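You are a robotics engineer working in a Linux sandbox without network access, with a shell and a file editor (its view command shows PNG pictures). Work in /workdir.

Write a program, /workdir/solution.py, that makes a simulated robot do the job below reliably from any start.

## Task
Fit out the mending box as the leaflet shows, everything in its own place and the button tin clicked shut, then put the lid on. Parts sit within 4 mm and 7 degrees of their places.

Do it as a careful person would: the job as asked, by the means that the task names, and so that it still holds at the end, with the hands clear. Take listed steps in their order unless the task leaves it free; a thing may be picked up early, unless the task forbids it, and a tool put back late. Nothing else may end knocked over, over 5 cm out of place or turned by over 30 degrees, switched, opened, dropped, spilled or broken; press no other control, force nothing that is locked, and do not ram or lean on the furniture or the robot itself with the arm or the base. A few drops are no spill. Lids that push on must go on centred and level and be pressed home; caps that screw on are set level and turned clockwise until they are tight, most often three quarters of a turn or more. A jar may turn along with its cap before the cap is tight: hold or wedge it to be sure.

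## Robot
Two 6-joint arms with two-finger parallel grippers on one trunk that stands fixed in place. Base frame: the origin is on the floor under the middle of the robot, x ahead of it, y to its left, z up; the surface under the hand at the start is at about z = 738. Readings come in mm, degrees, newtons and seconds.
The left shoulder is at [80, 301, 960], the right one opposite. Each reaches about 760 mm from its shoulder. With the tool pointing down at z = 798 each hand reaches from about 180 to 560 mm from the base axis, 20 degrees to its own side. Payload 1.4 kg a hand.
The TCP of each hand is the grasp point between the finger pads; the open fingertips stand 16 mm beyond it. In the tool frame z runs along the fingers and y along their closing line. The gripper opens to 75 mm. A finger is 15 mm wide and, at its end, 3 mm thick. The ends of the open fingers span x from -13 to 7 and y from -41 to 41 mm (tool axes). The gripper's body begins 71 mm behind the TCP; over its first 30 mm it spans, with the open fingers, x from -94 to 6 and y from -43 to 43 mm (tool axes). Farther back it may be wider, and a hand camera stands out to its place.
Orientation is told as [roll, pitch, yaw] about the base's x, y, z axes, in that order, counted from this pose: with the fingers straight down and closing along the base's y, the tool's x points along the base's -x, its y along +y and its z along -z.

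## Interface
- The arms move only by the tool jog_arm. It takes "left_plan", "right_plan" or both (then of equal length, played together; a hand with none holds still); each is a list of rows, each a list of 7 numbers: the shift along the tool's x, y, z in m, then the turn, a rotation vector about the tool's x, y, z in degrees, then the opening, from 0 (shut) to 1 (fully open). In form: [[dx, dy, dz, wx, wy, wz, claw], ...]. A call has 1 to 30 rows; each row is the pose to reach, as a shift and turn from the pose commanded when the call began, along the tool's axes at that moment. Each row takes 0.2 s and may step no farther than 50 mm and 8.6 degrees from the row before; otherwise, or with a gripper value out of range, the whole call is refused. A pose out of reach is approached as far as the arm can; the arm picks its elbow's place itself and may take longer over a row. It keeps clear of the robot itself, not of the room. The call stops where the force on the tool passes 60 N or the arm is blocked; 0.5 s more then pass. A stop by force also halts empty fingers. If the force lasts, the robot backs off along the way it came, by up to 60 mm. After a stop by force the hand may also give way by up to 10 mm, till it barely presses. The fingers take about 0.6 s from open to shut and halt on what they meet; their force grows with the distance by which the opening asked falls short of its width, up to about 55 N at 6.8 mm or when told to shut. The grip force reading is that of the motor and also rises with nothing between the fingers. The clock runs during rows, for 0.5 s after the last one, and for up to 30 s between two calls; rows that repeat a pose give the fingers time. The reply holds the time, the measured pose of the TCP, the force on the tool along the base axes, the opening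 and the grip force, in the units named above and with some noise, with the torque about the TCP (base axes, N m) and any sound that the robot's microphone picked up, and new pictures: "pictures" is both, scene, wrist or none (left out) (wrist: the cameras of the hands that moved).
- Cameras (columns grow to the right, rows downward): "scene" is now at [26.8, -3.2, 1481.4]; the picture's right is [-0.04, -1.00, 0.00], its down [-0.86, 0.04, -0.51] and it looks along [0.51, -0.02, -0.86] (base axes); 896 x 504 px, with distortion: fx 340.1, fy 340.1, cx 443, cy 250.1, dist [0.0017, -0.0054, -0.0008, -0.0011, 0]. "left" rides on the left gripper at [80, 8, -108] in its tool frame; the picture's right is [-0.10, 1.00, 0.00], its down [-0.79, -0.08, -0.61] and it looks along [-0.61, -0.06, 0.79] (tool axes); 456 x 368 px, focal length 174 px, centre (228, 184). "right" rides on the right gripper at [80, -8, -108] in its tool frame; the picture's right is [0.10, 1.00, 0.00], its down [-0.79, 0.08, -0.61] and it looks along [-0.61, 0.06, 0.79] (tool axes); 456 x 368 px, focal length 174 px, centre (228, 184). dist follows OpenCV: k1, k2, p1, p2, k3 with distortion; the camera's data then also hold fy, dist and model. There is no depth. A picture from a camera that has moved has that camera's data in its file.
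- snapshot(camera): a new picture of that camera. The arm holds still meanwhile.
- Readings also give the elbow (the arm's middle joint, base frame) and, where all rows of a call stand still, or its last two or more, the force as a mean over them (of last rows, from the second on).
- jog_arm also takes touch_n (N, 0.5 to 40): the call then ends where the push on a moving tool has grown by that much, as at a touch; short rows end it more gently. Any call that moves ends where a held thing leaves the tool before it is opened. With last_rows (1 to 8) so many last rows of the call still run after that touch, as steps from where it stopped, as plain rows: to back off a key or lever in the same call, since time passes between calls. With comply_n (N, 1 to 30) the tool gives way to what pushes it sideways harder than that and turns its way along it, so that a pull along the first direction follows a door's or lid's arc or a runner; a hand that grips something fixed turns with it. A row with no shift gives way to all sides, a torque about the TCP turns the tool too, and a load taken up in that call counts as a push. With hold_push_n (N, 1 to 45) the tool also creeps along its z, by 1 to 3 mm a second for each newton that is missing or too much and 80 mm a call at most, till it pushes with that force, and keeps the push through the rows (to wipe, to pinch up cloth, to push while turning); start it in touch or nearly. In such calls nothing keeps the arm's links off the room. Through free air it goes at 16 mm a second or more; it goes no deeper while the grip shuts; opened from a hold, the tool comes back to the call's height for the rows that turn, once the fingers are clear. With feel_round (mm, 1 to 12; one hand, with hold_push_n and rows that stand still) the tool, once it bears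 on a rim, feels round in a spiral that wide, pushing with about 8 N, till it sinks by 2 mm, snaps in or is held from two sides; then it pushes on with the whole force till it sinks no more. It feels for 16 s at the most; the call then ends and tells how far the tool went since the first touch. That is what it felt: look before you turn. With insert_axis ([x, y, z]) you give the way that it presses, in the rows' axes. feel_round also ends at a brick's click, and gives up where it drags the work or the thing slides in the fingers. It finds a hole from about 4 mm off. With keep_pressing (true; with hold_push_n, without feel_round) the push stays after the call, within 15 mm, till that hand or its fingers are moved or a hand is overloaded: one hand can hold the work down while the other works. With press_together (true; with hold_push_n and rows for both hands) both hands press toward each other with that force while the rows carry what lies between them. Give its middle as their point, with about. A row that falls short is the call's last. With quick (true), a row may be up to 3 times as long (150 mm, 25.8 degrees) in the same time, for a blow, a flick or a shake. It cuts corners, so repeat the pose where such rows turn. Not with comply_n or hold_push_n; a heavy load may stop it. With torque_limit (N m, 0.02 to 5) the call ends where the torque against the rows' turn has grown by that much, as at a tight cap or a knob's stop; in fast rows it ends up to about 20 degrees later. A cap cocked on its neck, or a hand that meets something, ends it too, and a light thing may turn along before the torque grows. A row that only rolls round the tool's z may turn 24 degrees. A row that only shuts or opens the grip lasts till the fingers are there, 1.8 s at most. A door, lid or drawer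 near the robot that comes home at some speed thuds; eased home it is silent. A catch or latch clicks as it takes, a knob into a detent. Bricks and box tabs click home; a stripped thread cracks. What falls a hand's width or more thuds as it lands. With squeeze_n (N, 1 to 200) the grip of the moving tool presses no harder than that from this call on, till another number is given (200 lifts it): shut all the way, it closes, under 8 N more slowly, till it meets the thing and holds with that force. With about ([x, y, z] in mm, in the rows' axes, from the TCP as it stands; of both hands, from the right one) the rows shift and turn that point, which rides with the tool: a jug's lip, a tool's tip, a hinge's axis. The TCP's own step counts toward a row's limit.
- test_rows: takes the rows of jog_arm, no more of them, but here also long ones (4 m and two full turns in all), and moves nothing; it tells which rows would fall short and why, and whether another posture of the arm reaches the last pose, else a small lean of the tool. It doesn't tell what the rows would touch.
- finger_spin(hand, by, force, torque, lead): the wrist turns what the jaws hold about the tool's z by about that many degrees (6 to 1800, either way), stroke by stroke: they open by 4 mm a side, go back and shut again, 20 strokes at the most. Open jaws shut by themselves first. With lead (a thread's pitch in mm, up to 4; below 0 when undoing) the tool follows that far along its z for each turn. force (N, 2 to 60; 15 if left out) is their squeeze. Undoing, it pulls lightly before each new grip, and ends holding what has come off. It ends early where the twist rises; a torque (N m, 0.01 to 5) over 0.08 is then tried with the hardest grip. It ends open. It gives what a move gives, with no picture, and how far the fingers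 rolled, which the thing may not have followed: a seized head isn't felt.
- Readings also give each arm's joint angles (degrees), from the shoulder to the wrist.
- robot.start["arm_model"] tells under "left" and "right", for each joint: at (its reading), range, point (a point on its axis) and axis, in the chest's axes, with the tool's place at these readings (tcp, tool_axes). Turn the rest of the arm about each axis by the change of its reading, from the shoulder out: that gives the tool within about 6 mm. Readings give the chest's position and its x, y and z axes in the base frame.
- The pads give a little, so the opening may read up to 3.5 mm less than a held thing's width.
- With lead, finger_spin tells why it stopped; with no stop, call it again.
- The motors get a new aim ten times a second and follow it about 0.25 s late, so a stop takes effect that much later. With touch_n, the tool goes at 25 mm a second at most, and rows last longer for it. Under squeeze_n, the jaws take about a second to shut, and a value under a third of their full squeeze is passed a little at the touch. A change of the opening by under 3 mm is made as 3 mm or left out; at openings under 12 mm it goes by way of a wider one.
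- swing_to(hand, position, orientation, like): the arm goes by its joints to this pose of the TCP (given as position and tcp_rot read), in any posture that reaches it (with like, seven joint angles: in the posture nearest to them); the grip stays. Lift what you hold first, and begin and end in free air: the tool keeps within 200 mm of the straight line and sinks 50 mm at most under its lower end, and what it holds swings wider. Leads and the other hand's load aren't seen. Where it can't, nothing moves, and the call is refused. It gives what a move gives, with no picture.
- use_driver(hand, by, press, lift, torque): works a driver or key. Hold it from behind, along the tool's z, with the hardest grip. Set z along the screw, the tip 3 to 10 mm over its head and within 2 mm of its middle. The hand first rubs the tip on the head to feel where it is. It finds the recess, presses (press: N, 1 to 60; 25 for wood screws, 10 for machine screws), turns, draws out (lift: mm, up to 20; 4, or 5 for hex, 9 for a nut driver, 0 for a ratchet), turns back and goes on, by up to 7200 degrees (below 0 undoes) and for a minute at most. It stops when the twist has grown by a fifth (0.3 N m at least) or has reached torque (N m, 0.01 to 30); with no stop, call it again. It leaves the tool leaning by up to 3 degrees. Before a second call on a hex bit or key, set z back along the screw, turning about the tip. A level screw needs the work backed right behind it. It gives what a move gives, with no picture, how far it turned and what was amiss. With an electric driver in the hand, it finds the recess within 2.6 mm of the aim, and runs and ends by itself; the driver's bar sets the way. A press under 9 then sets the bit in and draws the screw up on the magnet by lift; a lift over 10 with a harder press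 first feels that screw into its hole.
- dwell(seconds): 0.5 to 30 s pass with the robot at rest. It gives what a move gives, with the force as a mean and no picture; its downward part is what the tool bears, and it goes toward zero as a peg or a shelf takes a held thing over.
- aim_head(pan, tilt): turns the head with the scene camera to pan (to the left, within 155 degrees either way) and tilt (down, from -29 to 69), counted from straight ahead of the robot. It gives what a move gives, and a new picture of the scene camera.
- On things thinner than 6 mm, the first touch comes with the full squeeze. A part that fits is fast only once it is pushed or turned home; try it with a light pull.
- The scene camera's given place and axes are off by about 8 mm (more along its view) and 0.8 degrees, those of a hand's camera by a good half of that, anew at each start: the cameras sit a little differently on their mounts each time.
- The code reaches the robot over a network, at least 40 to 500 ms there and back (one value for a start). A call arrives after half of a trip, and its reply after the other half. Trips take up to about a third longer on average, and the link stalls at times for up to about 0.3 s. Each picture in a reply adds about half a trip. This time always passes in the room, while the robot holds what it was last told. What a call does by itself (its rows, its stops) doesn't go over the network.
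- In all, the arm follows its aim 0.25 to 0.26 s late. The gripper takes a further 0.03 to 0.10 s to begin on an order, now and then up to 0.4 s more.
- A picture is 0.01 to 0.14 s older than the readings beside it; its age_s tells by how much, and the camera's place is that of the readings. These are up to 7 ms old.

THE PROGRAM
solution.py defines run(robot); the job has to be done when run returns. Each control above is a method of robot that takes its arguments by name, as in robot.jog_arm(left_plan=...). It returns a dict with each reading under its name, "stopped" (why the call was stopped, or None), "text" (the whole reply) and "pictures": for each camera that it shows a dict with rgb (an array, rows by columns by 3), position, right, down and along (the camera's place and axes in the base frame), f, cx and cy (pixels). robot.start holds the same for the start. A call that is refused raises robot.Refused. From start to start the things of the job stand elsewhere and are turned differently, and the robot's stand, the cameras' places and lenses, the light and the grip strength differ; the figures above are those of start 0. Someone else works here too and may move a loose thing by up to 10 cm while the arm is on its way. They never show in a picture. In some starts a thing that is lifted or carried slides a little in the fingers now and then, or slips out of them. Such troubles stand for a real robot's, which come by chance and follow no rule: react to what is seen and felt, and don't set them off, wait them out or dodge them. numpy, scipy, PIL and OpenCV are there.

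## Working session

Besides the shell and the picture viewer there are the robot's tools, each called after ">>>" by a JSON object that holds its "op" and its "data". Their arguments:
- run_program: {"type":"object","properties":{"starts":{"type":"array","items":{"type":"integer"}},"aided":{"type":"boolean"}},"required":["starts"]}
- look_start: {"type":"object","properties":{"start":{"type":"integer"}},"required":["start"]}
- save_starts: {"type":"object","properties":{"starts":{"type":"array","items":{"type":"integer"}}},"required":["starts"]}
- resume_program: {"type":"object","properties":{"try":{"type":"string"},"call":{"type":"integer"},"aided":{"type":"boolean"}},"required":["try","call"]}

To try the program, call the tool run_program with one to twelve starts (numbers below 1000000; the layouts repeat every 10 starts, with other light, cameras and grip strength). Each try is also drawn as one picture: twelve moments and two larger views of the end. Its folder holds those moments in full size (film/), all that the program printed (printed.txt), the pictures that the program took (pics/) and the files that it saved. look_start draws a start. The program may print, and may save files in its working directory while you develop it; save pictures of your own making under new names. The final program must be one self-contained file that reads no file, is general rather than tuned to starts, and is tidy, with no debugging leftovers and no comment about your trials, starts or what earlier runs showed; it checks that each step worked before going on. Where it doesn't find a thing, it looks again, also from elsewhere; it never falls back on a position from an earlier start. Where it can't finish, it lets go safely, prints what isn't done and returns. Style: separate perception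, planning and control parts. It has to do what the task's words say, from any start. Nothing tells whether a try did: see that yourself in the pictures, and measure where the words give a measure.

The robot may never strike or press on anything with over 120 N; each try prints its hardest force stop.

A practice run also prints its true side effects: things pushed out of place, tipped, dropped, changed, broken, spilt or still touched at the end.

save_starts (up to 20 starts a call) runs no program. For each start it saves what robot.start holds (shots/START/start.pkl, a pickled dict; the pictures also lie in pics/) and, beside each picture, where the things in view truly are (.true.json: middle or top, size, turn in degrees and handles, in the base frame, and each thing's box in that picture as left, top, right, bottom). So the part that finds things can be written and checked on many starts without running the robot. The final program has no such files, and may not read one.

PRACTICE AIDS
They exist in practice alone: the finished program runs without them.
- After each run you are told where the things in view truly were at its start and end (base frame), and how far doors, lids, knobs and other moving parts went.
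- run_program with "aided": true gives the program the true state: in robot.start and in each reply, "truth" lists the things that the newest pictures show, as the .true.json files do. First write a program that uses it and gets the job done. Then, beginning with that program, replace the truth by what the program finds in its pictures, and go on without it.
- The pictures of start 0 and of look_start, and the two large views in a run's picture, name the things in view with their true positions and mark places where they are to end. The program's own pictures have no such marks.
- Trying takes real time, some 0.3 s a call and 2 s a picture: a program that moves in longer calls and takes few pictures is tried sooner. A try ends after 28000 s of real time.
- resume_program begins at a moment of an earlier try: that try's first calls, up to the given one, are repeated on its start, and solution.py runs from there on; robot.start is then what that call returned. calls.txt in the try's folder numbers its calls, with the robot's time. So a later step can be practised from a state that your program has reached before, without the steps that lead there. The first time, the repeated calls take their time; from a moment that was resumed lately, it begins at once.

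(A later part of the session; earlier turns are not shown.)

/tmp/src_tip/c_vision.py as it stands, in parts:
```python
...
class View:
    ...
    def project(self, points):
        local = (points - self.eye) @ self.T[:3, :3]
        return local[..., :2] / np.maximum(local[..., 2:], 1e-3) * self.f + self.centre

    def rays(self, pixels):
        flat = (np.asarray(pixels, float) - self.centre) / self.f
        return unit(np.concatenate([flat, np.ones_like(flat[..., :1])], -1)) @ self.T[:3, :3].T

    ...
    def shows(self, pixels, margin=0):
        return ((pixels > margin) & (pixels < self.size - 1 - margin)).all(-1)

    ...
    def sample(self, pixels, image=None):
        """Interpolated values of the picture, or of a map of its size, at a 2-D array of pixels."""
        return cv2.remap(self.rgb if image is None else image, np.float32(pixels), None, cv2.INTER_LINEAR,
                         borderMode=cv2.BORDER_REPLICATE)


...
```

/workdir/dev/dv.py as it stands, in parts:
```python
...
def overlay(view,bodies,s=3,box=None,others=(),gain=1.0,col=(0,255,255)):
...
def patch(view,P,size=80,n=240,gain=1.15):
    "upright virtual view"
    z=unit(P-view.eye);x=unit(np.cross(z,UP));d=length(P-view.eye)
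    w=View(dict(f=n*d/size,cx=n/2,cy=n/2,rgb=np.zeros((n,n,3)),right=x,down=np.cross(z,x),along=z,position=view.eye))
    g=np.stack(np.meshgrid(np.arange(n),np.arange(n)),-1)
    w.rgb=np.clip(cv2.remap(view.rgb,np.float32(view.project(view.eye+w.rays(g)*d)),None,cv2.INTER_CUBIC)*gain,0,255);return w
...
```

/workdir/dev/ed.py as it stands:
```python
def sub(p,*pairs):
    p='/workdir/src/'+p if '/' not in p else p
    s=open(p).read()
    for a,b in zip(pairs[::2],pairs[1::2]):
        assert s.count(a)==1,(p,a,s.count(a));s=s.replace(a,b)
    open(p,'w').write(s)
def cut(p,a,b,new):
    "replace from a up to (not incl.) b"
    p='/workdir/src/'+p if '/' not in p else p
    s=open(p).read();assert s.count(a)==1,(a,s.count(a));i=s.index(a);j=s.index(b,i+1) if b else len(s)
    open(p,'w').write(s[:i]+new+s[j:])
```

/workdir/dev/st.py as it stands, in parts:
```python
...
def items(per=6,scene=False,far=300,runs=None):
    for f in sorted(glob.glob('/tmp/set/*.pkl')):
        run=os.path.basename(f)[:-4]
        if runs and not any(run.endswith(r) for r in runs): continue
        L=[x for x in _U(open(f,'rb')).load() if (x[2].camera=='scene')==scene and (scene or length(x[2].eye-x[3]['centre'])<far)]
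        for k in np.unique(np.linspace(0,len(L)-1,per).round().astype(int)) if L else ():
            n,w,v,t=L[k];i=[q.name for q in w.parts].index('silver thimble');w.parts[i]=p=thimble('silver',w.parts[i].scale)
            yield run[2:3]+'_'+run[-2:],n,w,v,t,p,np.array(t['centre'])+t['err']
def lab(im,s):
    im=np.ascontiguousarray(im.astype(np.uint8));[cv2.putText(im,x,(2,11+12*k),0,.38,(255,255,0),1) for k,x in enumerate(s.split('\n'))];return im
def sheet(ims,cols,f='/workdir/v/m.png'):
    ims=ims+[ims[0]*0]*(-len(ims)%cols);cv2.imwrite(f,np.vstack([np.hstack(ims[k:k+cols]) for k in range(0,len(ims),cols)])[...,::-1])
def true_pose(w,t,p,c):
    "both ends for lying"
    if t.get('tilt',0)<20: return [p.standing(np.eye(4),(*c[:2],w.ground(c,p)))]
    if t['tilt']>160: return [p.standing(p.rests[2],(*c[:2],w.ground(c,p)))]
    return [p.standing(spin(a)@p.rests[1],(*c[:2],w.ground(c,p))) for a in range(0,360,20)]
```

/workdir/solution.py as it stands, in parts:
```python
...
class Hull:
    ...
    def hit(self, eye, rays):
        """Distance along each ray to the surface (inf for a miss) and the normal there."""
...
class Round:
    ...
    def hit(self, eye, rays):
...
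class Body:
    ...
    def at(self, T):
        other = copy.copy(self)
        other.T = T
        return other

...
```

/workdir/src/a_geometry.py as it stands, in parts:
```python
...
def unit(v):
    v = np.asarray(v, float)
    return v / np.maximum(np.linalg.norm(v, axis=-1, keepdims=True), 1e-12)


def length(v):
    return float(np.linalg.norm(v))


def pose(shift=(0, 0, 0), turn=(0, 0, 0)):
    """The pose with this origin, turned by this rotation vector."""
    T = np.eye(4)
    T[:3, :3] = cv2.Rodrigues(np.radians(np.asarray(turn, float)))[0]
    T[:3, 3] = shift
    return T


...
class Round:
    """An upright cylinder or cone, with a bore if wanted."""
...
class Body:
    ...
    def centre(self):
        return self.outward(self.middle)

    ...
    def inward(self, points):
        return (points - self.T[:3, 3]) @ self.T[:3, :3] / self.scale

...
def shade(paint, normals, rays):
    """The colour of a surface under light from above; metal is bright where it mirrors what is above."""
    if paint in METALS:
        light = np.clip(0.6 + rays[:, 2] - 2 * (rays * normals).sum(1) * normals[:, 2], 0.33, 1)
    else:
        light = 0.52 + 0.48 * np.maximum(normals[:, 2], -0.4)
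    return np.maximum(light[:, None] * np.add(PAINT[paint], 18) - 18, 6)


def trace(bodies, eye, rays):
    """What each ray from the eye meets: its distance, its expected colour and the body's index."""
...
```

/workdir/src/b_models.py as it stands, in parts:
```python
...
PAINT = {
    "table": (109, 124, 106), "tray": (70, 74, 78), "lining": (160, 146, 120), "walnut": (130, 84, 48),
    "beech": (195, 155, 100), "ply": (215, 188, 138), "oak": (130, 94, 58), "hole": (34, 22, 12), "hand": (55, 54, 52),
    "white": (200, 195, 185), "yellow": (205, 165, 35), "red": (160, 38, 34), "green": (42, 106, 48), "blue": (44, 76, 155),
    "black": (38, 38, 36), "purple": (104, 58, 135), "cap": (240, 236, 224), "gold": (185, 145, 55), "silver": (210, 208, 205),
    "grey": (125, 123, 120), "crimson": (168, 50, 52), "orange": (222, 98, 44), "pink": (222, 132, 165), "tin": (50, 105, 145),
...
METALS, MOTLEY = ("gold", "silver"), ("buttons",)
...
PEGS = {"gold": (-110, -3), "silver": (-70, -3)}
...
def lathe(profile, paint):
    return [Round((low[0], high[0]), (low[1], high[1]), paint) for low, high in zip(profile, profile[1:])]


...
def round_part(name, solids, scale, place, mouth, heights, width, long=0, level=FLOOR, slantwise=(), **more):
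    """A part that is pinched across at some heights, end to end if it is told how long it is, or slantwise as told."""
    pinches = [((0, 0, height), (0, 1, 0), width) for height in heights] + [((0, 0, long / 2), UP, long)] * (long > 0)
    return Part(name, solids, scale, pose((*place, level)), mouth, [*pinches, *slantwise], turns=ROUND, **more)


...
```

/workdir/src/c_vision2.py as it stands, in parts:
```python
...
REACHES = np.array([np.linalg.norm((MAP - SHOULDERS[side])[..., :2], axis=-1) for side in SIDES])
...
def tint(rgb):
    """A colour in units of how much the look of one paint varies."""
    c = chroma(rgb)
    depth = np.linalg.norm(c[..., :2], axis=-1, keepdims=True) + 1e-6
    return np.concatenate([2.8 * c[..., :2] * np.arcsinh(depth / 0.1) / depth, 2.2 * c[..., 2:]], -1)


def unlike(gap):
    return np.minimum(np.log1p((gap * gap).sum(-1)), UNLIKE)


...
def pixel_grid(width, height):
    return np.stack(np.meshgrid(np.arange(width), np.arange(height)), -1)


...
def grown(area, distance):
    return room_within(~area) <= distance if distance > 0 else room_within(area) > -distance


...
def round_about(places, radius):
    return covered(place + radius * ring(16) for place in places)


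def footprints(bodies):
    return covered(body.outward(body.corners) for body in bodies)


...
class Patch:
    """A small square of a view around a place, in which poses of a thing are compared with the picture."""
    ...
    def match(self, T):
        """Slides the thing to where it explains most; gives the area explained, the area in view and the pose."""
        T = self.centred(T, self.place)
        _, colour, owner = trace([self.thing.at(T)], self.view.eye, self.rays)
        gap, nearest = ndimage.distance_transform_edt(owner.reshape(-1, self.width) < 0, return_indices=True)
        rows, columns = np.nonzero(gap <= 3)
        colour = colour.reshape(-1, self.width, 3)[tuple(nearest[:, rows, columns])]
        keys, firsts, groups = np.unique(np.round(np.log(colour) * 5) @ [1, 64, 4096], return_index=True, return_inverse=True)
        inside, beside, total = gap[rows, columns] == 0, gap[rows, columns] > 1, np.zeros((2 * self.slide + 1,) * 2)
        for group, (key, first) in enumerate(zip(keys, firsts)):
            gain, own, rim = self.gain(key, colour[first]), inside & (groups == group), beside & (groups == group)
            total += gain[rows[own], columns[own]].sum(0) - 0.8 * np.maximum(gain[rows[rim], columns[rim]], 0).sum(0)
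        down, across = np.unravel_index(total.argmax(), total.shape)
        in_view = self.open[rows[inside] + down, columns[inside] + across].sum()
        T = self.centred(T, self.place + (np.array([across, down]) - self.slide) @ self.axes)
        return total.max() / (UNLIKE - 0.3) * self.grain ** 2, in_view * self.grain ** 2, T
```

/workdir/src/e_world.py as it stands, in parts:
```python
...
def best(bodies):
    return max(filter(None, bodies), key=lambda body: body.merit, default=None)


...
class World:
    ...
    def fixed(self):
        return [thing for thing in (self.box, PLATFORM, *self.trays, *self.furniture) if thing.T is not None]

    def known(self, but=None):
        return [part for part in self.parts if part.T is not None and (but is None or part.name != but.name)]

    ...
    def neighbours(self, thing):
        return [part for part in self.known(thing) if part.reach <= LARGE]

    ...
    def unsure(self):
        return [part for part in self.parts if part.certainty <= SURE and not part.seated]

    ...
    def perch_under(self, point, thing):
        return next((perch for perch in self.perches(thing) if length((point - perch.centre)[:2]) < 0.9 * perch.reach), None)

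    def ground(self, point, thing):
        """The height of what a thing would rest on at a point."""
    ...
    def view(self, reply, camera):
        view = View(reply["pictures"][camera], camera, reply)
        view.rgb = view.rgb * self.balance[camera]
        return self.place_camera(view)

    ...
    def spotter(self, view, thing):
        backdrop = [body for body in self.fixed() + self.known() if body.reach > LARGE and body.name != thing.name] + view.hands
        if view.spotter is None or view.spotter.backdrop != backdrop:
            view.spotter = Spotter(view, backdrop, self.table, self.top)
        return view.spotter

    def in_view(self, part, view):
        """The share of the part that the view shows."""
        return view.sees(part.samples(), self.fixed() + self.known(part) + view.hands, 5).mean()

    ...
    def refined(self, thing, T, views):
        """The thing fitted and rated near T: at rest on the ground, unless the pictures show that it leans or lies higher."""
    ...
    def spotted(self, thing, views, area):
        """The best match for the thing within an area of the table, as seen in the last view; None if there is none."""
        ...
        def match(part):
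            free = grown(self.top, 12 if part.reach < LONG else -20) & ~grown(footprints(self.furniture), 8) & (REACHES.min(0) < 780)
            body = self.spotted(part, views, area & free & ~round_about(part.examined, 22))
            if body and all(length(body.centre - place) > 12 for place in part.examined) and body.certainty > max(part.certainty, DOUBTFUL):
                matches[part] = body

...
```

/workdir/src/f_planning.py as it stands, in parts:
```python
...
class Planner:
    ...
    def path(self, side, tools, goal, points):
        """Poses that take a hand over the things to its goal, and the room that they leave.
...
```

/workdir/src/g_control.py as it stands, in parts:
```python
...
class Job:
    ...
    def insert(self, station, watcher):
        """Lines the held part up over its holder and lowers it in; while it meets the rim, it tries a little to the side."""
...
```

View /workdir/v/m.png

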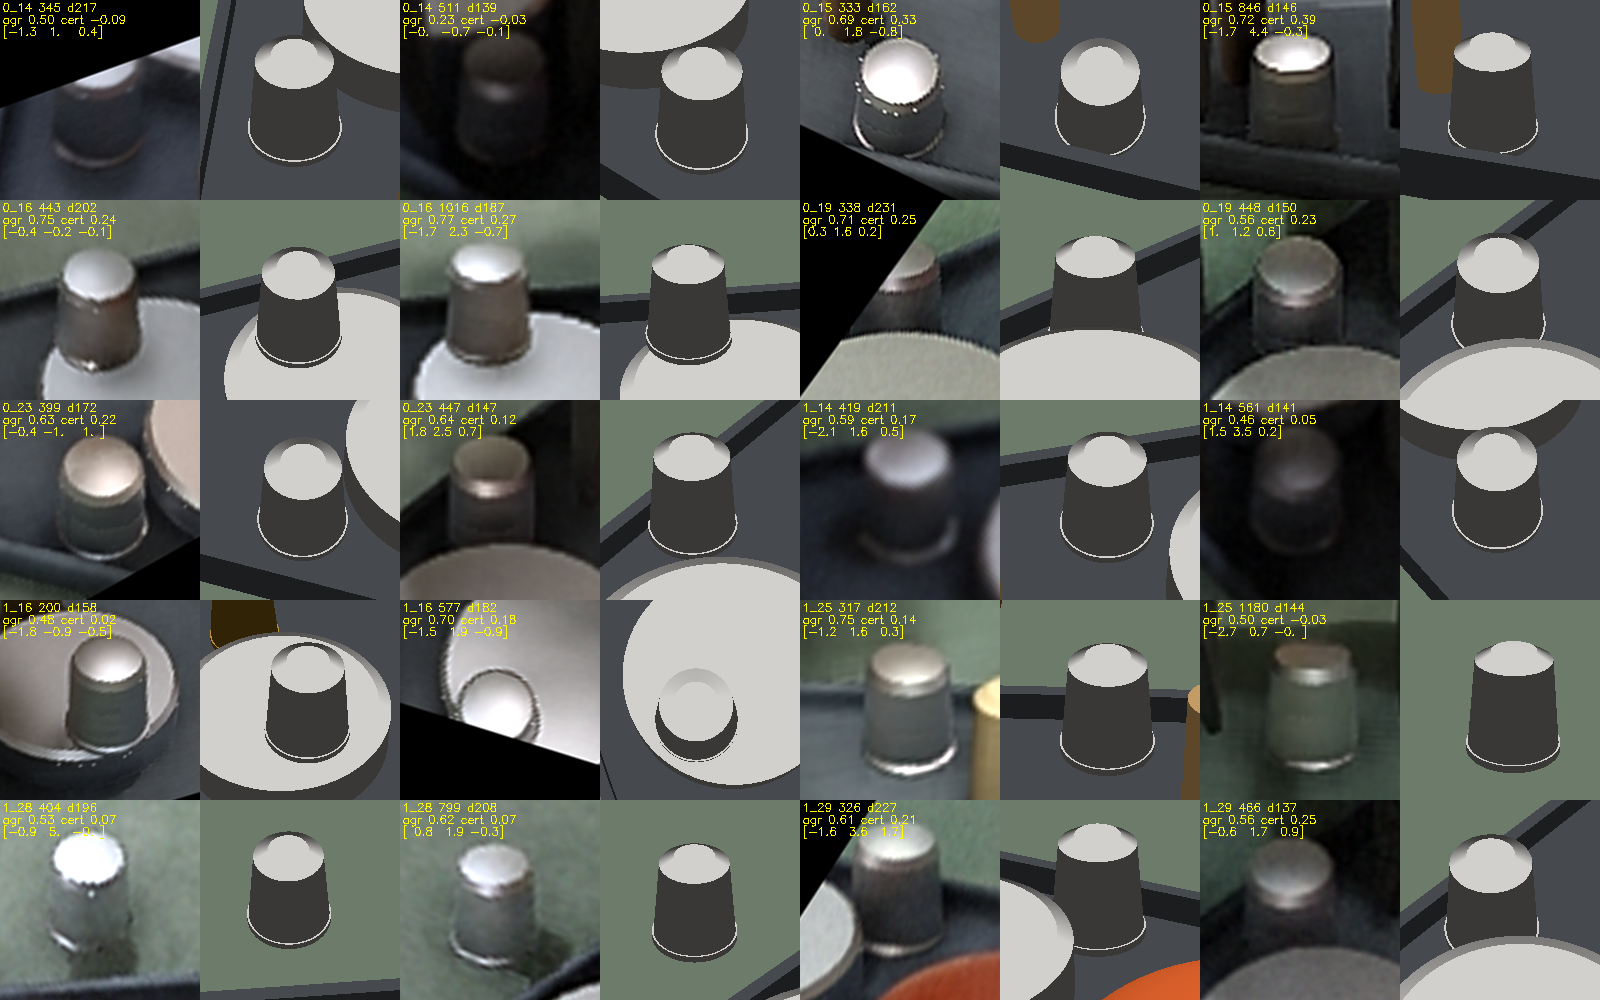

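```bash
cd /workdir && cat > dev/se.py <<'EOF'
"scores silver thimble perception on /tmp/set: python dev/se.py [variant.py] [full]"
exec(open('/workdir/dev/st.py').read())
import multiprocessing as mp
for a in sys.argv[1:]:
    if a.endswith('.py'): exec(open(a).read())
    elif '=' in a: exec(a)
FULL='full' in sys.argv
I=list(items(per=7,far=290))
def one(k):
    run,n,w,v,t,p,c=I[k];st=t.get('tilt',0)<20
    if w.in_view(p.at(true_pose(w,t,p,c)[0]),v)<.6: return None
    Ts=true_pose(w,t,p,c)
    if len(Ts)>1:
        pa=Patch(w.spotter(v,p),p,c,[q for q in w.neighbours(p) if q not in w.unsure()],5)
        Ts=[m[2] for m in sorted((pa.match(T) for T in Ts),key=lambda m:-m[0])[:4]]
    b=best(w.refined(p,T,[v]) for T in Ts)
    g='perch' if w.perch_under(c,p) else 'tray' if w.ground(c,p)>w.table else 'table'
    r=dict(k=k,run=run,n=n,kind=('stand ' if st else 'lie ')+g+(' close' if length(v.eye-c)<160 else ''),agr=b.agreement,cert=b.certainty,err=b.centre-c,T=b.T,flip=w.refined(p,b.T@p.flip,[v]).certainty)
    s=w.spotted(p,[v],round_about([c],35))
    r['near']=bool(s and length(s.centre-c)<9 and (s.T[2,2]>.9)==st and s.T[2,2]>-.5);r['sT']=s and s.T;r['scert']=s.certainty if s else 0
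    if FULL:
        free=w.free_for(p) if hasattr(w,'free_for') else grown(w.top,12)&~grown(footprints(w.furniture),8)&(REACHES.min(0)<780)
        f=w.spotted(p,[v],free&~round_about([c],35));r['false']=f.certainty if f else 0;r['fT']=f and f.T;r['fagr']=f.agreement if f else 0
        f=w.spotted(p,[v],free);r['whole']=bool(f and length(f.centre-c)<12)
    v.spotter=None
    return r
with mp.Pool(2) as P: R=[r for r in P.map(one,range(len(I)),4) if r]
pickle.dump(R,open('/tmp/se.pkl','wb'))
for kind in sorted({r['kind'] for r in R}):
    L=[r for r in R if r['kind']==kind];A=lambda k:np.array([r[k] for r in L])
    print(f"{kind:18s} n{len(L):3d} agr {np.percentile(A('agr'),[0,25,50])} cert {np.percentile(A('cert'),[0,25,50])} flipwins {(A('flip')>A('cert')).sum():2d} near {A('near').sum():2d} err {np.median(np.linalg.norm(A('err'),axis=1)):.1f}"+(f" whole {A('whole').sum()}" if FULL else ''))
if FULL: print('false',np.sort([r['false'] for r in R])[::-1][:30])
EOF
time python dev/se.py full
```

```text
lie table          n 20 agr [0.4 0.5 0.6] cert [0.1 0.2 0.3] flipwins  1 near 20 err 2.5 whole 18
lie table close    n  6 agr [0.5 0.7 0.7] cert [0.4 0.4 0.5] flipwins  1 near  6 err 1.8 whole 5
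lie tray           n 27 agr [0.1 0.5 0.6] cert [-0.   0.2  0.3] flipwins  2 near 21 err 3.4 whole 20
lie tray close     n  3 agr [0.  0.2 0.4] cert [-0.1  0.1  0.2] flipwins  0 near  1 err 8.5 whole 1
stand perch        n 13 agr [0.3 0.7 0.7] cert [0.  0.2 0.2] flipwins  2 near  6 err 4.7 whole 8
stand perch close  n  1 agr [0.5 0.5 0.5] cert [0. 0. 0.] flipwins  1 near  1 err 2.1 whole 1
stand table        n 11 agr [0.5 0.5 0.6] cert [-0.   0.   0.1] flipwins  1 near  5 err 3.3 whole 5
stand table close  n  1 agr [0.5 0.5 0.5] cert [-0. -0. -0.] flipwins  1 near  0 err 2.7 whole 1
stand tray         n 39 agr [0.4 0.6 0.6] cert [-0.1  0.1  0.2] flipwins  0 near 26 err 2.5 whole 28
stand tray close   n  7 agr [0.2 0.5 0.6] cert [-0.   0.1  0.2] flipwins  1 near  5 err 3.0 whole 6
false [0.3 0.3 0.3 0.3 0.3 0.3 0.3 0.2 0.2 0.2 0.2 0.2 0.2 0.2 0.2 0.2 0.2 0.2 0.2 0.2 0.2 0.2 0.2 0.2 0.2 0.2 0.1 0.1 0.1 0.1]
real	1m36.707s
user	3m5.413s
sys	0m0.643s
```

```bash
cd /workdir && sed -i 's/^FULL=/np.set_printoptions(precision=2,floatmode="fixed")\nFULL=/' dev/se.py && cat > dev/sf.py <<'EOF'
"shows false matches (f) or misses (m) of dev/se.py"
exec(open('/workdir/dev/st.py').read())
I=list(items(per=7,far=290));R=pickle.load(open('/tmp/se.pkl','rb'));ims=[]
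mode=sys.argv[1]
L=sorted(R,key=lambda r:-r['false'])[:30] if mode=='f' else [r for r in R if not r['near']][:30] if mode=='m' else sorted(R,key=lambda r:r['cert'])[:30]
for r in L:
    run,n,w,v,t,p,c=I[r['k']];T=r[{'f':'fT','m':'sT','l':'T'}[mode]];b=p.at(T if T is not None else r['T'])
    q=patch(v,b.centre if mode=='f' else c,70 if mode=='f' else 55,150)
    ims+=[lab(q.rgb,f"{run} {n}\ntrue {r['cert']:.2f} a{r['agr']:.2f}"),lab(overlay(q,[b],1),f"{r['false']:.2f} a{r['fagr']:.2f}\n{b.centre[:2].round()}" if mode=='f' else f"{r['scert']:.2f}")]
sheet(ims,10)
EOF
python dev/sf.py f
```

```text
(no output)
```

View /workdir/v/m.png

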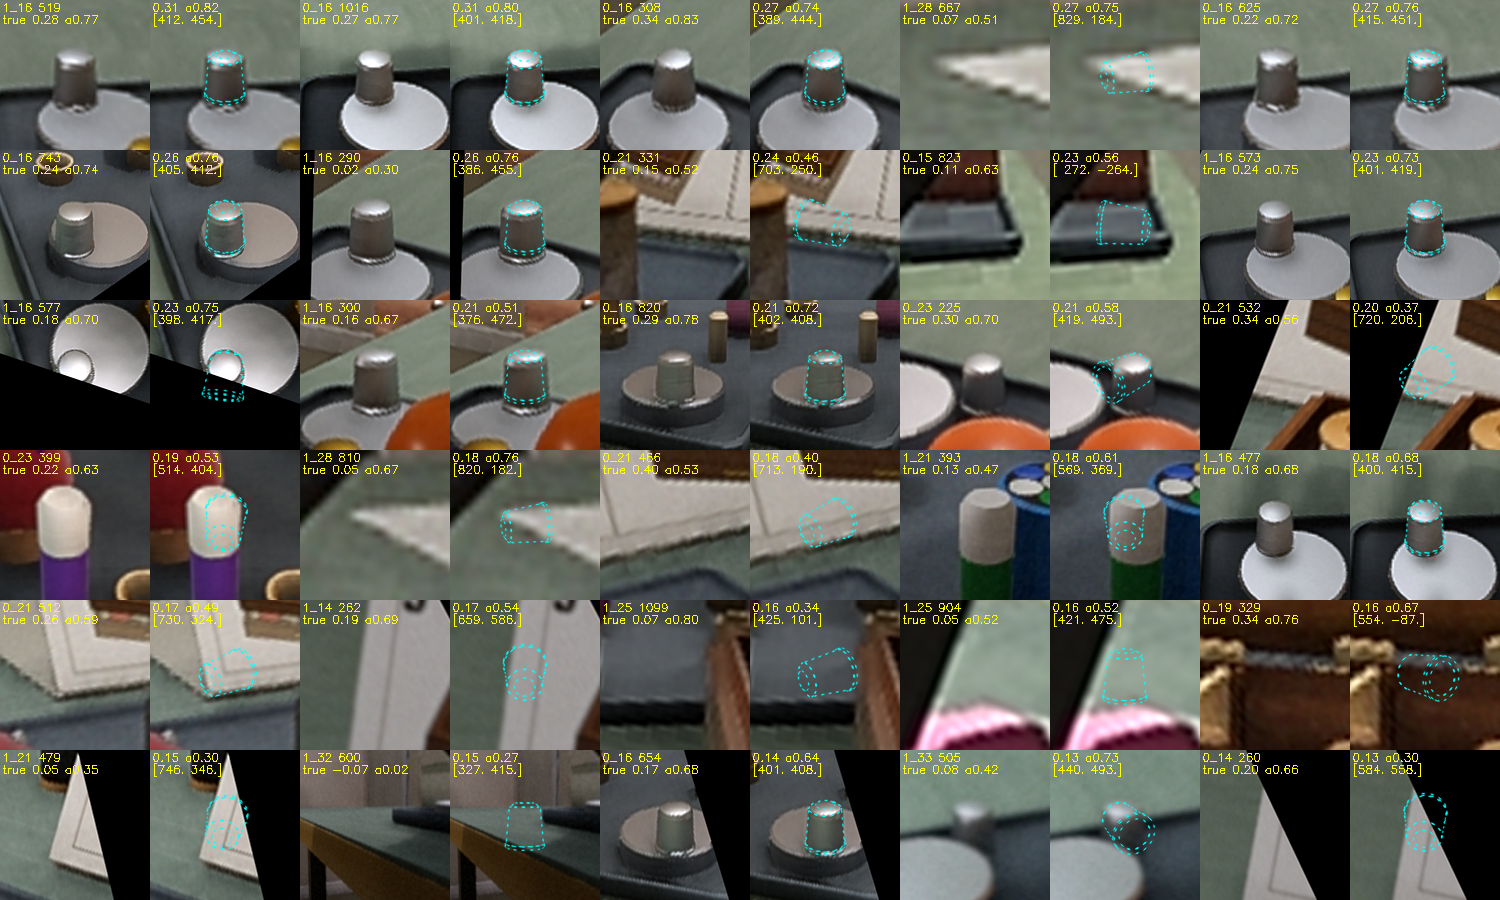

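```bash
cd /workdir && cat > /tmp/v1.py <<'EOF'
FL,LEDGE=0.42,1.0
def shade(paint, normals, rays):
    if paint in METALS:
        light = np.clip(np.maximum(0.6 + rays[:, 2] - 2 * (rays * normals).sum(1) * normals[:, 2], 2*normals[:,2]-1), FL, 1)
    else:
        light = 0.52 + 0.48 * np.maximum(normals[:, 2], -0.4)
    return np.maximum(light[:, None] * np.add(PAINT[paint], 18) - 18, 6)
def thimble(metal, scale):
    solids = [Round((0, 1.2), 9.8, metal, 7.45), Round((0.3, 1.2), 7.45, "dull " + metal)] + lathe([(1.2, 9.8),(1.2+LEDGE,9.0), (19.6, 7.7), (22, 4.5)], metal)
    return round_part(metal + " thimble", solids, scale, PEGS[metal], 20, (10, 13), 18.5, 22, level=38.8,
                      slantwise=[((0, -1, 10), unit((0, 1, 1)), 26.6)], rests=(0, 94, 180), squeeze=16)
EOF
echo base; python dev/se.py; for fl in 0.35 0.43 0.52; do echo FL $fl; python dev/se.py /tmp/v1.py FL=$fl; done
```

```text
base
lie table          n 20 agr [0.40 0.55 0.60] cert [0.09 0.23 0.28] flipwins  1 near 20 err 2.5
lie table close    n  6 agr [0.54 0.69 0.73] cert [0.39 0.41 0.45] flipwins  1 near  6 err 1.8
lie tray           n 27 agr [0.12 0.50 0.59] cert [-0.04  0.16  0.29] flipwins  2 near 21 err 3.4
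lie tray close     n  3 agr [0.02 0.20 0.38] cert [-0.07  0.07  0.22] flipwins  0 near  1 err 8.5
stand perch        n 13 agr [0.30 0.68 0.72] cert [0.02 0.18 0.22] flipwins  2 near  6 err 4.7
stand perch close  n  1 agr [0.48 0.48 0.48] cert [0.02 0.02 0.02] flipwins  1 near  1 err 2.1
stand table        n 11 agr [0.45 0.53 0.60] cert [-0.01  0.05  0.07] flipwins  1 near  5 err 3.3
stand table close  n  1 agr [0.50 0.50 0.50] cert [-0.03 -0.03 -0.03] flipwins  1 near  0 err 2.7
stand tray         n 39 agr [0.39 0.57 0.64] cert [-0.09  0.14  0.23] flipwins  0 near 26 err 2.5
stand tray close   n  7 agr [0.23 0.51 0.56] cert [-0.03  0.09  0.23] flipwins  1 near  5 err 3.0
FL 0.35
lie table          n 21 agr [0.42 0.54 0.58] cert [0.10 0.24 0.28] flipwins  0 near 20 err 2.3
lie table close    n  6 agr [0.48 0.74 0.76] cert [0.35 0.46 0.48] flipwins  0 near  6 err 1.7
lie tray           n 27 agr [0.28 0.50 0.57] cert [-0.06  0.15  0.32] flipwins  0 near 22 err 3.1
lie tray close     n  3 agr [0.21 0.28 0.36] cert [-0.08  0.07  0.22] flipwins  1 near  1 err 8.9
stand perch        n 13 agr [0.38 0.48 0.61] cert [-0.01  0.07  0.11] flipwins  1 near  6 err 4.3
stand perch close  n  1 agr [0.62 0.62 0.62] cert [0.12 0.12 0.12] flipwins  0 near  1 err 3.2
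stand table        n 11 agr [0.29 0.42 0.49] cert [-0.00  0.05  0.11] flipwins  1 near  8 err 2.7
stand table close  n  1 agr [0.60 0.60 0.60] cert [0.01 0.01 0.01] flipwins  0 near  0 err 2.8
stand tray         n 39 agr [0.25 0.45 0.55] cert [-0.06  0.13  0.22] flipwins  1 near 27 err 2.3
stand tray close   n  7 agr [0.31 0.49 0.54] cert [-0.05  0.09  0.27] flipwins  1 near  5 err 3.6
FL 0.43
lie table          n 21 agr [0.44 0.58 0.62] cert [0.11 0.27 0.31] flipwins  0 near 20 err 2.1
lie table close    n  6 agr [0.50 0.73 0.77] cert [0.38 0.47 0.51] flipwins  0 near  6 err 1.8
lie tray           n 27 agr [0.20 0.52 0.64] cert [-0.07  0.16  0.31] flipwins  2 near 20 err 3.3
lie tray close     n  3 agr [0.22 0.29 0.36] cert [-0.09  0.05  0.19] flipwins  1 near  0 err 11.4
stand perch        n 13 agr [0.40 0.51 0.67] cert [0.02 0.04 0.16] flipwins  1 near  4 err 4.2
stand perch close  n  1 agr [0.65 0.65 0.65] cert [0.15 0.15 0.15] flipwins  0 near  1 err 3.2
stand table        n 11 agr [0.37 0.49 0.54] cert [0.05 0.07 0.17] flipwins  1 near  9 err 2.7
stand table close  n  1 agr [0.60 0.60 0.60] cert [0.07 0.07 0.07] flipwins  0 near  0 err 2.8
stand tray         n 39 agr [0.37 0.46 0.59] cert [-0.08  0.14  0.21] flipwins  1 near 25 err 2.6
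stand tray close   n  7 agr [0.40 0.47 0.50] cert [-0.07  0.09  0.25] flipwins  1 near  3 err 4.0
FL 0.52
lie table          n 21 agr [0.44 0.62 0.65] cert [0.12 0.28 0.33] flipwins  1 near 20 err 2.2
lie table close    n  6 agr [0.57 0.73 0.78] cert [0.43 0.47 0.54] flipwins  0 near  6 err 1.7
lie tray           n 27 agr [0.09 0.49 0.65] cert [-0.09  0.15  0.32] flipwins  0 near 20 err 2.8
lie tray close     n  3 agr [0.02 0.23 0.44] cert [-0.08  0.08  0.24] flipwins  0 near  0 err 9.5
stand perch        n 13 agr [0.45 0.56 0.61] cert [0.01 0.09 0.11] flipwins  1 near  4 err 4.0
stand perch close  n  1 agr [0.67 0.67 0.67] cert [0.17 0.17 0.17] flipwins  0 near  1 err 3.1
stand table        n 11 agr [0.25 0.49 0.59] cert [0.04 0.07 0.18] flipwins  1 near  9 err 2.7
stand table close  n  1 agr [0.66 0.66 0.66] cert [0.10 0.10 0.10] flipwins  0 near  0 err 2.8
stand tray         n 39 agr [0.27 0.45 0.54] cert [-0.09  0.12  0.18] flipwins  0 near 21 err 2.7
stand tray close   n  7 agr [0.39 0.54 0.56] cert [-0.09  0.07  0.25] flipwins  1 near  4 err 3.5
```

```bash
cd /workdir && python dev/se.py >/dev/null; cat > /tmp/t3.py <<'EOF'
exec(open('/workdir/dev/st.py').read())
np.set_printoptions(precision=2,floatmode='fixed')
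I=list(items(per=7,far=290));R=pickle.load(open('/tmp/se.pkl','rb'));data={}
for r in R:
    if r['agr']<.5 or length(r['err'])>7: continue
    run,n,w,v,t,p,c=I[r['k']];b=p.at(r['T']);sp=w.spotter(v,p)
    px=(v.project(b.centre).round()+pixel_grid(61,61)-30).reshape(-1,2);rays=v.rays(px)
    d,col,own=trace([b]+w.fixed()+w.known(p)+v.hands,v.eye,rays)
    m=ndimage.binary_erosion(((own==0)&v.shows(px)).reshape(61,61)).ravel()
    H=[s.hit(b.inward(v.eye),rays[m]@b.T[:3,:3]) for s in b.solids];k=np.argmin([h[0] for h in H],0)
    N=np.array([h[1] for h in H])[k,np.arange(len(k))]@b.T[:3,:3].T
    rz=rays[m][:,2]-2*(rays[m]*N).sum(1)*N[:,2]
    rgb=v.sample(px[m][None],sp.lit)[0]
    for part,sel in (('side',k==2),('cap',k==3)): data.setdefault((r['kind'],part),[]).append(np.c_[rz,rgb][sel])
    v.spotter=None
for key in sorted(data):
    X=np.vstack(data[key]);print(key,len(data[key]))
    for lo in np.arange(-1,1,.25):
        s=X[(X[:,0]>=lo)&(X[:,0]<lo+.25)]
        if len(s)>40: print(f'   {lo:5.2f} n{len(s):5d}',np.median(s[:,1:],0).round(),'light',((np.percentile(s[:,1:].mean(1),[15,50,85])+18)/226))
EOF
python /tmp/t3.py
```

```text
('lie table', 'cap') 18
   -1.00 n  232 [56.00 65.00 58.00] light [0.28 0.34 0.53]
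   -0.75 n  117 [71.00 80.00 75.00] light [0.33 0.41 0.57]
   -0.50 n  169 [97.00 98.00 98.00] light [0.36 0.52 0.71]
   -0.25 n   86 [100.00 100.00  95.00] light [0.36 0.51 0.77]
    0.00 n   42 [149.00 150.00 153.00] light [0.39 0.75 1.05]
('lie table', 'side') 18
   -1.00 n  134 [ 92.00 100.00  94.00] light [0.40 0.50 0.61]
   -0.75 n  277 [ 96.00 103.00  96.00] light [0.43 0.51 0.69]
   -0.50 n  405 [106.00 110.00 103.00] light [0.47 0.55 0.72]
   -0.25 n  543 [124.00 126.00 117.00] light [0.52 0.62 0.80]
    0.00 n  719 [142.00 143.00 136.00] light [0.58 0.70 0.86]
    0.25 n  808 [164.00 163.00 157.00] light [0.65 0.79 1.03]
    0.50 n 1073 [194.00 194.00 189.00] light [0.74 0.93 1.11]
    0.75 n 1690 [233.00 233.00 231.00] light [0.90 1.11 1.28]
('lie table close', 'cap') 6
('lie table close', 'side') 6
   -0.75 n   60 [91.00 93.00 87.00] light [0.39 0.47 0.67]
   -0.50 n  198 [109.00 106.00 103.00] light [0.39 0.55 0.79]
   -0.25 n  234 [119.00 119.00 112.00] light [0.42 0.60 0.91]
    0.00 n  271 [127.00 129.00 122.00] light [0.46 0.64 1.01]
    0.25 n  339 [147.00 147.00 145.00] light [0.54 0.73 1.13]
    0.50 n  462 [190.00 187.00 191.00] light [0.71 0.92 1.19]
    0.75 n  906 [271.00 270.00 275.00] light [0.99 1.28 1.57]
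('lie tray', 'cap') 18
   -1.00 n  157 [35.00 40.00 44.00] light [0.22 0.26 0.34]
   -0.75 n  147 [59.00 57.00 60.00] light [0.25 0.34 0.51]
   -0.50 n  108 [62.00 58.00 56.00] light [0.25 0.34 0.44]
   -0.25 n  107 [67.00 64.00 63.00] light [0.23 0.36 0.66]
    0.00 n   41 [61.00 62.00 62.00] light [0.23 0.35 0.59]
('lie tray', 'side') 18
   -1.00 n  173 [62.00 62.00 66.00] light [0.28 0.36 0.45]
   -0.75 n  346 [73.00 69.00 72.00] light [0.28 0.40 0.50]
   -0.50 n  398 [87.00 81.00 81.00] light [0.29 0.45 0.56]
   -0.25 n  508 [97.00 90.00 90.00] light [0.32 0.49 0.63]
    0.00 n  638 [119.00 107.00 105.00] light [0.39 0.57 0.76]
    0.25 n  831 [134.00 122.00 118.00] light [0.48 0.63 0.85]
    0.50 n 1215 [150.00 141.00 139.00] light [0.57 0.71 0.94]
    0.75 n 1820 [192.00 187.00 188.00] light [0.65 0.92 1.14]
('lie tray close', 'cap') 1
   -1.00 n   41 [81.00 78.00 77.00] light [0.26 0.43 0.65]
   -0.25 n   41 [64.00 63.00 65.00] light [0.29 0.36 0.52]
('lie tray close', 'side') 1
    0.00 n   46 [92.00 82.00 81.00] light [0.34 0.46 0.60]
    0.25 n   57 [96.00 82.00 82.00] light [0.35 0.46 0.64]
    0.50 n   78 [105.00  91.00  85.00] light [0.42 0.49 0.67]
    0.75 n  148 [132.00 115.00 101.00] light [0.39 0.60 0.65]
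('stand perch', 'cap') 11
    0.00 n   52 [199.00 203.00 205.00] light [0.65 0.98 1.31]
    0.25 n  345 [187.00 185.00 183.00] light [0.66 0.90 1.30]
    0.50 n  532 [175.00 175.00 176.00] light [0.68 0.85 1.26]
    0.75 n  661 [231.00 232.00 235.00] light [0.84 1.11 1.38]
('stand perch', 'side') 11
   -1.00 n  205 [171.00 166.00 164.00] light [0.66 0.82 0.92]
   -0.75 n  852 [90.00 87.00 82.00] light [0.40 0.46 0.54]
   -0.50 n 1834 [80.00 76.00 71.00] light [0.35 0.41 0.49]
   -0.25 n  103 [84.00 87.00 77.00] light [0.43 0.44 0.48]
('stand table', 'cap') 10
    0.00 n   72 [149.00 144.00 136.00] light [0.63 0.71 1.04]
    0.25 n  252 [202.00 203.00 197.00] light [0.72 0.97 1.18]
    0.50 n  472 [214.00 216.00 219.00] light [0.72 1.04 1.29]
    0.75 n  596 [233.00 235.00 239.00] light [0.70 1.13 1.34]
('stand table', 'side') 10
   -1.00 n  328 [81.00 88.00 78.00] light [0.39 0.44 0.48]
   -0.75 n 1277 [85.00 90.00 81.00] light [0.38 0.46 0.56]
   -0.50 n  761 [80.00 84.00 80.00] light [0.37 0.44 0.53]
('stand table close', 'cap') 1
    0.75 n   55 [127.00 123.00 108.00] light [0.56 0.61 0.98]
('stand table close', 'side') 1
   -0.50 n  466 [ 99.00 110.00  94.00] light [0.46 0.53 0.58]
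('stand tray', 'cap') 33
   -0.25 n  191 [148.00 149.00 143.00] light [0.64 0.73 0.86]
    0.00 n  456 [166.00 167.00 163.00] light [0.68 0.81 1.01]
    0.25 n  703 [182.00 183.00 181.00] light [0.71 0.88 1.04]
    0.50 n 2150 [186.00 188.00 187.00] light [0.70 0.91 1.16]
    0.75 n 3436 [216.00 216.00 219.00] light [0.78 1.04 1.24]
('stand tray', 'side') 33
   -1.00 n 3489 [52.00 54.00 58.00] light [0.27 0.32 0.44]
   -0.75 n 5180 [53.00 54.00 59.00] light [0.26 0.32 0.45]
   -0.50 n 2514 [54.00 55.00 57.00] light [0.26 0.32 0.49]
('stand tray close', 'cap') 5
    0.00 n   83 [208.00 204.00 201.00] light [0.56 0.99 1.29]
    0.25 n  139 [199.00 195.00 191.00] light [0.57 0.94 1.41]
    0.50 n  475 [131.00 127.00 115.00] light [0.56 0.63 1.25]
    0.75 n  385 [237.00 233.00 232.00] light [0.63 1.12 1.42]
('stand tray close', 'side') 5
   -1.00 n  287 [69.00 67.00 70.00] light [0.28 0.38 0.61]
   -0.75 n  898 [67.00 64.00 65.00] light [0.30 0.37 0.67]
   -0.50 n  355 [61.00 60.00 55.00] light [0.28 0.34 0.39]
```

```bash
cd /workdir && cat > /tmp/t4.py <<'EOF'
exec(open('/workdir/dev/st.py').read())
ims=[]
for run,n,w,v,t,p,c in items(per=7,far=290):
    if (run,n) in (('1_28',667),('0_21',331),('0_21',466),('0_21',512),('1_14',262),('1_21',479)):
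        ims.append(lab(overlay(v,w.furniture+w.trays,1.2,others=w.fixed()),f'{run} {n}'))
sheet(ims,3)
EOF
python /tmp/t4.py
```

```text
(no output)
```

View /workdir/v/m.png

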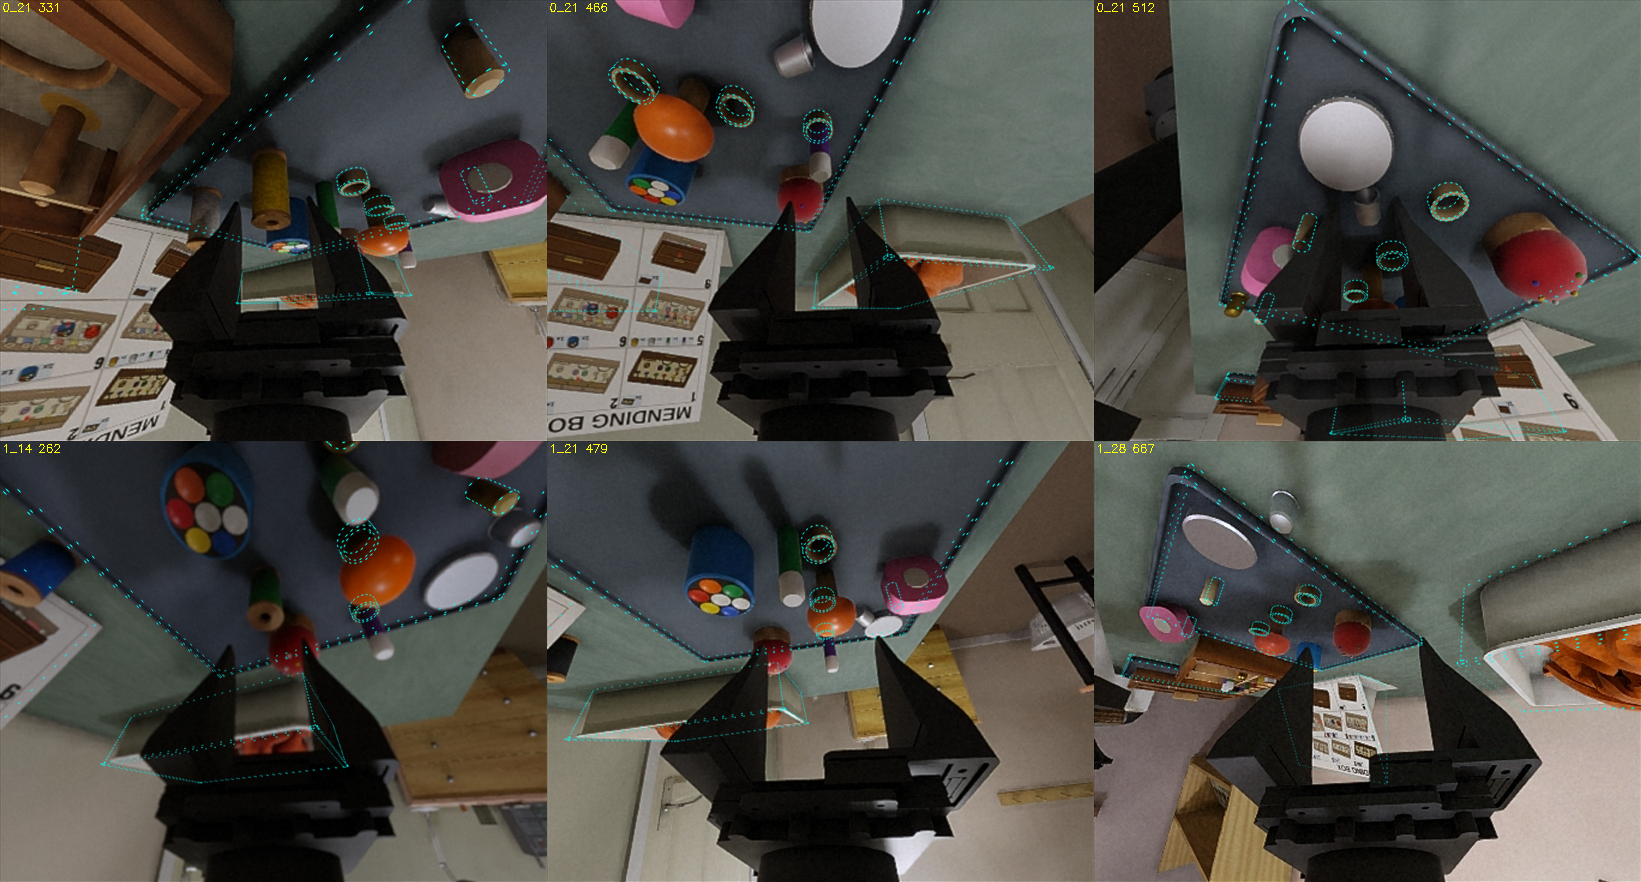

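```bash
cd /workdir && for d in runs/02[5-9]_* runs/03[01]_*; do echo -n "$(basename $d) "; grep survey $d/log.txt | tail -1 | grep -o "('\(leaflet\|heap\|basket\|tray\)'[^)]*)" | tr '\n' ' ' | sed 's/\.0//g'; echo; done | grep "("
```

```text
028_start10 ('tray', [466, -277, 745]) ('basket', [768, 700, 799]) ('leaflet', [799, 164, 865]) 
028_start11 ('tray', [489, -274, 741]) ('leaflet', [770, 108, 879]) ('basket', [789, 695, 795]) 
028_start12 ('tray', [502, -308, 747]) ('leaflet', [840, 6, 880]) ('basket', [784, 675, 801]) 
028_start13 ('tray', [333, -294, 748]) ('leaflet', [682, -58, 882]) ('basket', [790, 607, 802]) 
028_start14 ('tray', [423, -140, 756]) ('leaflet', [650, 334, 895]) ('basket', [552, 845, 810]) 
028_start15 ('tray', [369, -413, 749]) ('leaflet', [764, -196, 870]) ('basket', [802, 501, 803]) 
028_start16 ('tray', [397, -327, 753]) ('leaflet', [754, -99, 894]) ('basket', [786, 616, 807]) 
028_start17 ('tray', [393, -273, 749]) ('leaflet', [760, 45, 886]) ('basket', [808, 637, 802]) 
028_start18 ('tray', [340, -236, 751]) ('leaflet', [712, -22, 882]) ('basket', [778, 658, 805]) 
028_start19 ('tray', [585, -214, 743]) ('basket', [706, 776, 797]) ('leaflet', [835, 234, 862]) 
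030_start10 ('tray', [466, -277, 742]) ('basket', [735, 681, 781]) ('leaflet', [798, 164, 861]) 
030_start12 ('tray', [502, -303, 746]) ('leaflet', [840, 9, 879]) ('basket', [783, 658, 782]) 
030_start14 ('tray', [420, -140, 755]) ('leaflet', [645, 330, 893]) ('basket', [486, 853, 796]) 
030_start15 ('tray', [370, -415, 749]) ('leaflet', [768, -196, 870]) ('basket', [839, 476, 787]) 
030_start16 ('tray', [398, -327, 753]) ('leaflet', [755, -99, 894]) ('basket', [800, 592, 791]) 
030_start17 ('tray', [392, -274, 749]) ('leaflet', [760, 46, 887]) ('basket', [861, 626, 789]) 
030_start18 ('tray', [339, -237, 752]) ('leaflet', [710, -24, 883]) ('basket', [783, 630, 790]) 
030_start19 ('tray', [589, -213, 743]) ('basket', [664, 795, 779]) ('leaflet', [839, 236, 863]) 
030_start21 ('tray', [489, -271, 741]) ('basket', [806, 16, 782]) ('basket', [806, 672, 781]) 
030_start23 ('tray', [332, -295, 749]) ('leaflet', [681, -58, 883]) ('basket', [815, 587, 787]) 
031_start14 ('tray', [420, -140, 755]) ('leaflet', [645, 330, 893]) ('basket', [486, 853, 796]) 
031_start16 ('tray', [399, -328, 752]) ('leaflet', [756, -100, 894]) ('basket', [802, 592, 791]) 
031_start17 ('tray', [389, -273, 750]) ('leaflet', [755, 44, 887]) ('basket', [857, 621, 790]) 
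031_start20 ('tray', [467, -272, 744]) ('leaflet', [798, 165, 863]) ('basket', [745, 681, 780]) 
031_start21 ('tray', [490, -270, 740]) ('leaflet', [769, 109, 878]) ('basket', [804, 673, 781]) 
031_start25 ('tray', [372, -416, 748]) ('leaflet', [775, -195, 869]) ('basket', [844, 483, 786]) 
031_start28 ('tray', [340, -236, 752]) ('leaflet', [710, -22, 882]) ('basket', [781, 632, 790]) 
031_start29 ('tray', [589, -214, 744]) ('basket', [679, 806, 787]) ('leaflet', [840, 235, 865]) 
031_start32 ('tray', [498, -304, 746]) ('leaflet', [838, 9, 878]) ('basket', [768, 663, 787]) 
031_start33 ('tray', [330, -294, 749]) ('leaflet', [679, -57, 882]) ('basket', [812, 585, 786]) 
```

```bash
cd /workdir && cat > /tmp/e2.py <<'EOF'
import sys;sys.path.insert(0,'/workdir/dev')
from ed import *
sub('a_geometry.py','''        light = np.clip(0.6 + rays[:, 2] - 2 * (rays * normals).sum(1) * normals[:, 2], 0.33, 1)
''','''        mirrored = rays[:, 2] - 2 * (rays * normals).sum(1) * normals[:, 2]
        light = np.maximum(np.interp(mirrored, (-0.35, 0.8), (FL, 1)), 2 * normals[:, 2] - 0.9)
''','UP = np','FL=0.38\nWT=0.3\nUP = np')
sub('c_vision2.py','''        """Slides the thing to where it explains most; gives the area explained, the area in view and the pose."""
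''','''        """Slides the thing to where it explains most; gives the area explained, the area in view and the pose.

        What has the grey of the trays cannot stand out, and counts for little of the area in view.
        """
''','''        in_view = self.open[rows[inside] + down, columns[inside] + across].sum()
''','''        telling = np.interp(unlike(tint(colour[inside]) - tint(np.float32(PAINT["tray"]))), (0.5, 1), (WT, 1))
        in_view = self.open[rows[inside] + down, columns[inside] + across] @ telling
''')
EOF
python /tmp/e2.py; for fl in 0.33 0.38 0.43; do echo FL $fl; python dev/se.py FL=$fl; done
```

```text
FL 0.33
lie table          n 20 agr [0.40 0.55 0.64] cert [0.14 0.32 0.37] flipwins  2 near 20 err 2.0
lie table close    n  6 agr [0.53 0.65 0.71] cert [0.45 0.53 0.56] flipwins  1 near  6 err 1.7
lie tray           n 27 agr [0.17 0.52 0.60] cert [-0.14  0.21  0.43] flipwins  2 near 22 err 2.8
lie tray close     n  3 agr [0.21 0.27 0.32] cert [-0.11  0.07  0.25] flipwins  0 near  1 err 8.0
stand perch        n 13 agr [0.28 0.61 0.68] cert [0.05 0.11 0.19] flipwins  2 near  3 err 4.6
stand perch close  n  1 agr [0.45 0.45 0.45] cert [0.00 0.00 0.00] flipwins  1 near  0 err 1.9
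stand table        n 11 agr [0.49 0.58 0.62] cert [-0.02  0.08  0.12] flipwins  1 near  7 err 3.3
stand table close  n  1 agr [0.54 0.54 0.54] cert [-0.05 -0.05 -0.05] flipwins  1 near  0 err 2.7
stand tray         n 39 agr [0.43 0.57 0.67] cert [-0.15  0.22  0.38] flipwins  0 near 27 err 2.5
stand tray close   n  7 agr [0.43 0.53 0.59] cert [-0.07  0.12  0.35] flipwins  1 near  4 err 3.1
FL 0.38
lie table          n 20 agr [0.40 0.57 0.65] cert [0.15 0.35 0.41] flipwins  0 near 20 err 2.3
lie table close    n  6 agr [0.57 0.68 0.71] cert [0.53 0.57 0.59] flipwins  0 near  6 err 1.7
lie tray           n 27 agr [0.16 0.47 0.61] cert [-0.12  0.19  0.41] flipwins  1 near 21 err 3.2
lie tray close     n  3 agr [0.21 0.34 0.47] cert [-0.10  0.09  0.28] flipwins  1 near  2 err 5.5
stand perch        n 13 agr [0.29 0.59 0.65] cert [0.03 0.12 0.21] flipwins  2 near  3 err 4.7
stand perch close  n  1 agr [0.47 0.47 0.47] cert [0.01 0.01 0.01] flipwins  1 near  1 err 1.9
stand table        n 11 agr [0.51 0.62 0.66] cert [0.12 0.16 0.21] flipwins  0 near  8 err 3.2
stand table close  n  1 agr [0.55 0.55 0.55] cert [0.03 0.03 0.03] flipwins  1 near  0 err 2.7
stand tray         n 39 agr [0.37 0.60 0.68] cert [-0.17  0.29  0.43] flipwins  1 near 29 err 2.6
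stand tray close   n  7 agr [0.39 0.53 0.60] cert [-0.10  0.13  0.42] flipwins  0 near  5 err 3.3
FL 0.43
lie table          n 20 agr [0.51 0.58 0.64] cert [0.13 0.34 0.42] flipwins  2 near 20 err 2.3
lie table close    n  6 agr [0.61 0.69 0.70] cert [0.54 0.56 0.57] flipwins  1 near  6 err 1.7
lie tray           n 27 agr [0.18 0.54 0.64] cert [-0.12  0.20  0.44] flipwins  2 near 20 err 2.8
lie tray close     n  3 agr [0.02 0.26 0.50] cert [-0.09  0.10  0.29] flipwins  0 near  1 err 10.2
stand perch        n 13 agr [0.34 0.61 0.65] cert [0.05 0.10 0.19] flipwins  2 near  3 err 4.7
stand perch close  n  1 agr [0.47 0.47 0.47] cert [0.01 0.01 0.01] flipwins  0 near  1 err 1.9
stand table        n 11 agr [0.54 0.62 0.66] cert [0.16 0.19 0.28] flipwins  0 near  9 err 3.1
stand table close  n  1 agr [0.55 0.55 0.55] cert [0.09 0.09 0.09] flipwins  0 near  0 err 2.7
stand tray         n 39 agr [0.39 0.59 0.68] cert [-0.19  0.28  0.42] flipwins  1 near 29 err 2.6
stand tray close   n  7 agr [0.50 0.57 0.62] cert [-0.14  0.13  0.43] flipwins  1 near  5 err 3.4
```

```bash
cd /workdir && sed -i 's/^FL=0.38/FL=0.42/' src/a_geometry.py && python dev/sf.py m
```

```text
(no output)
```

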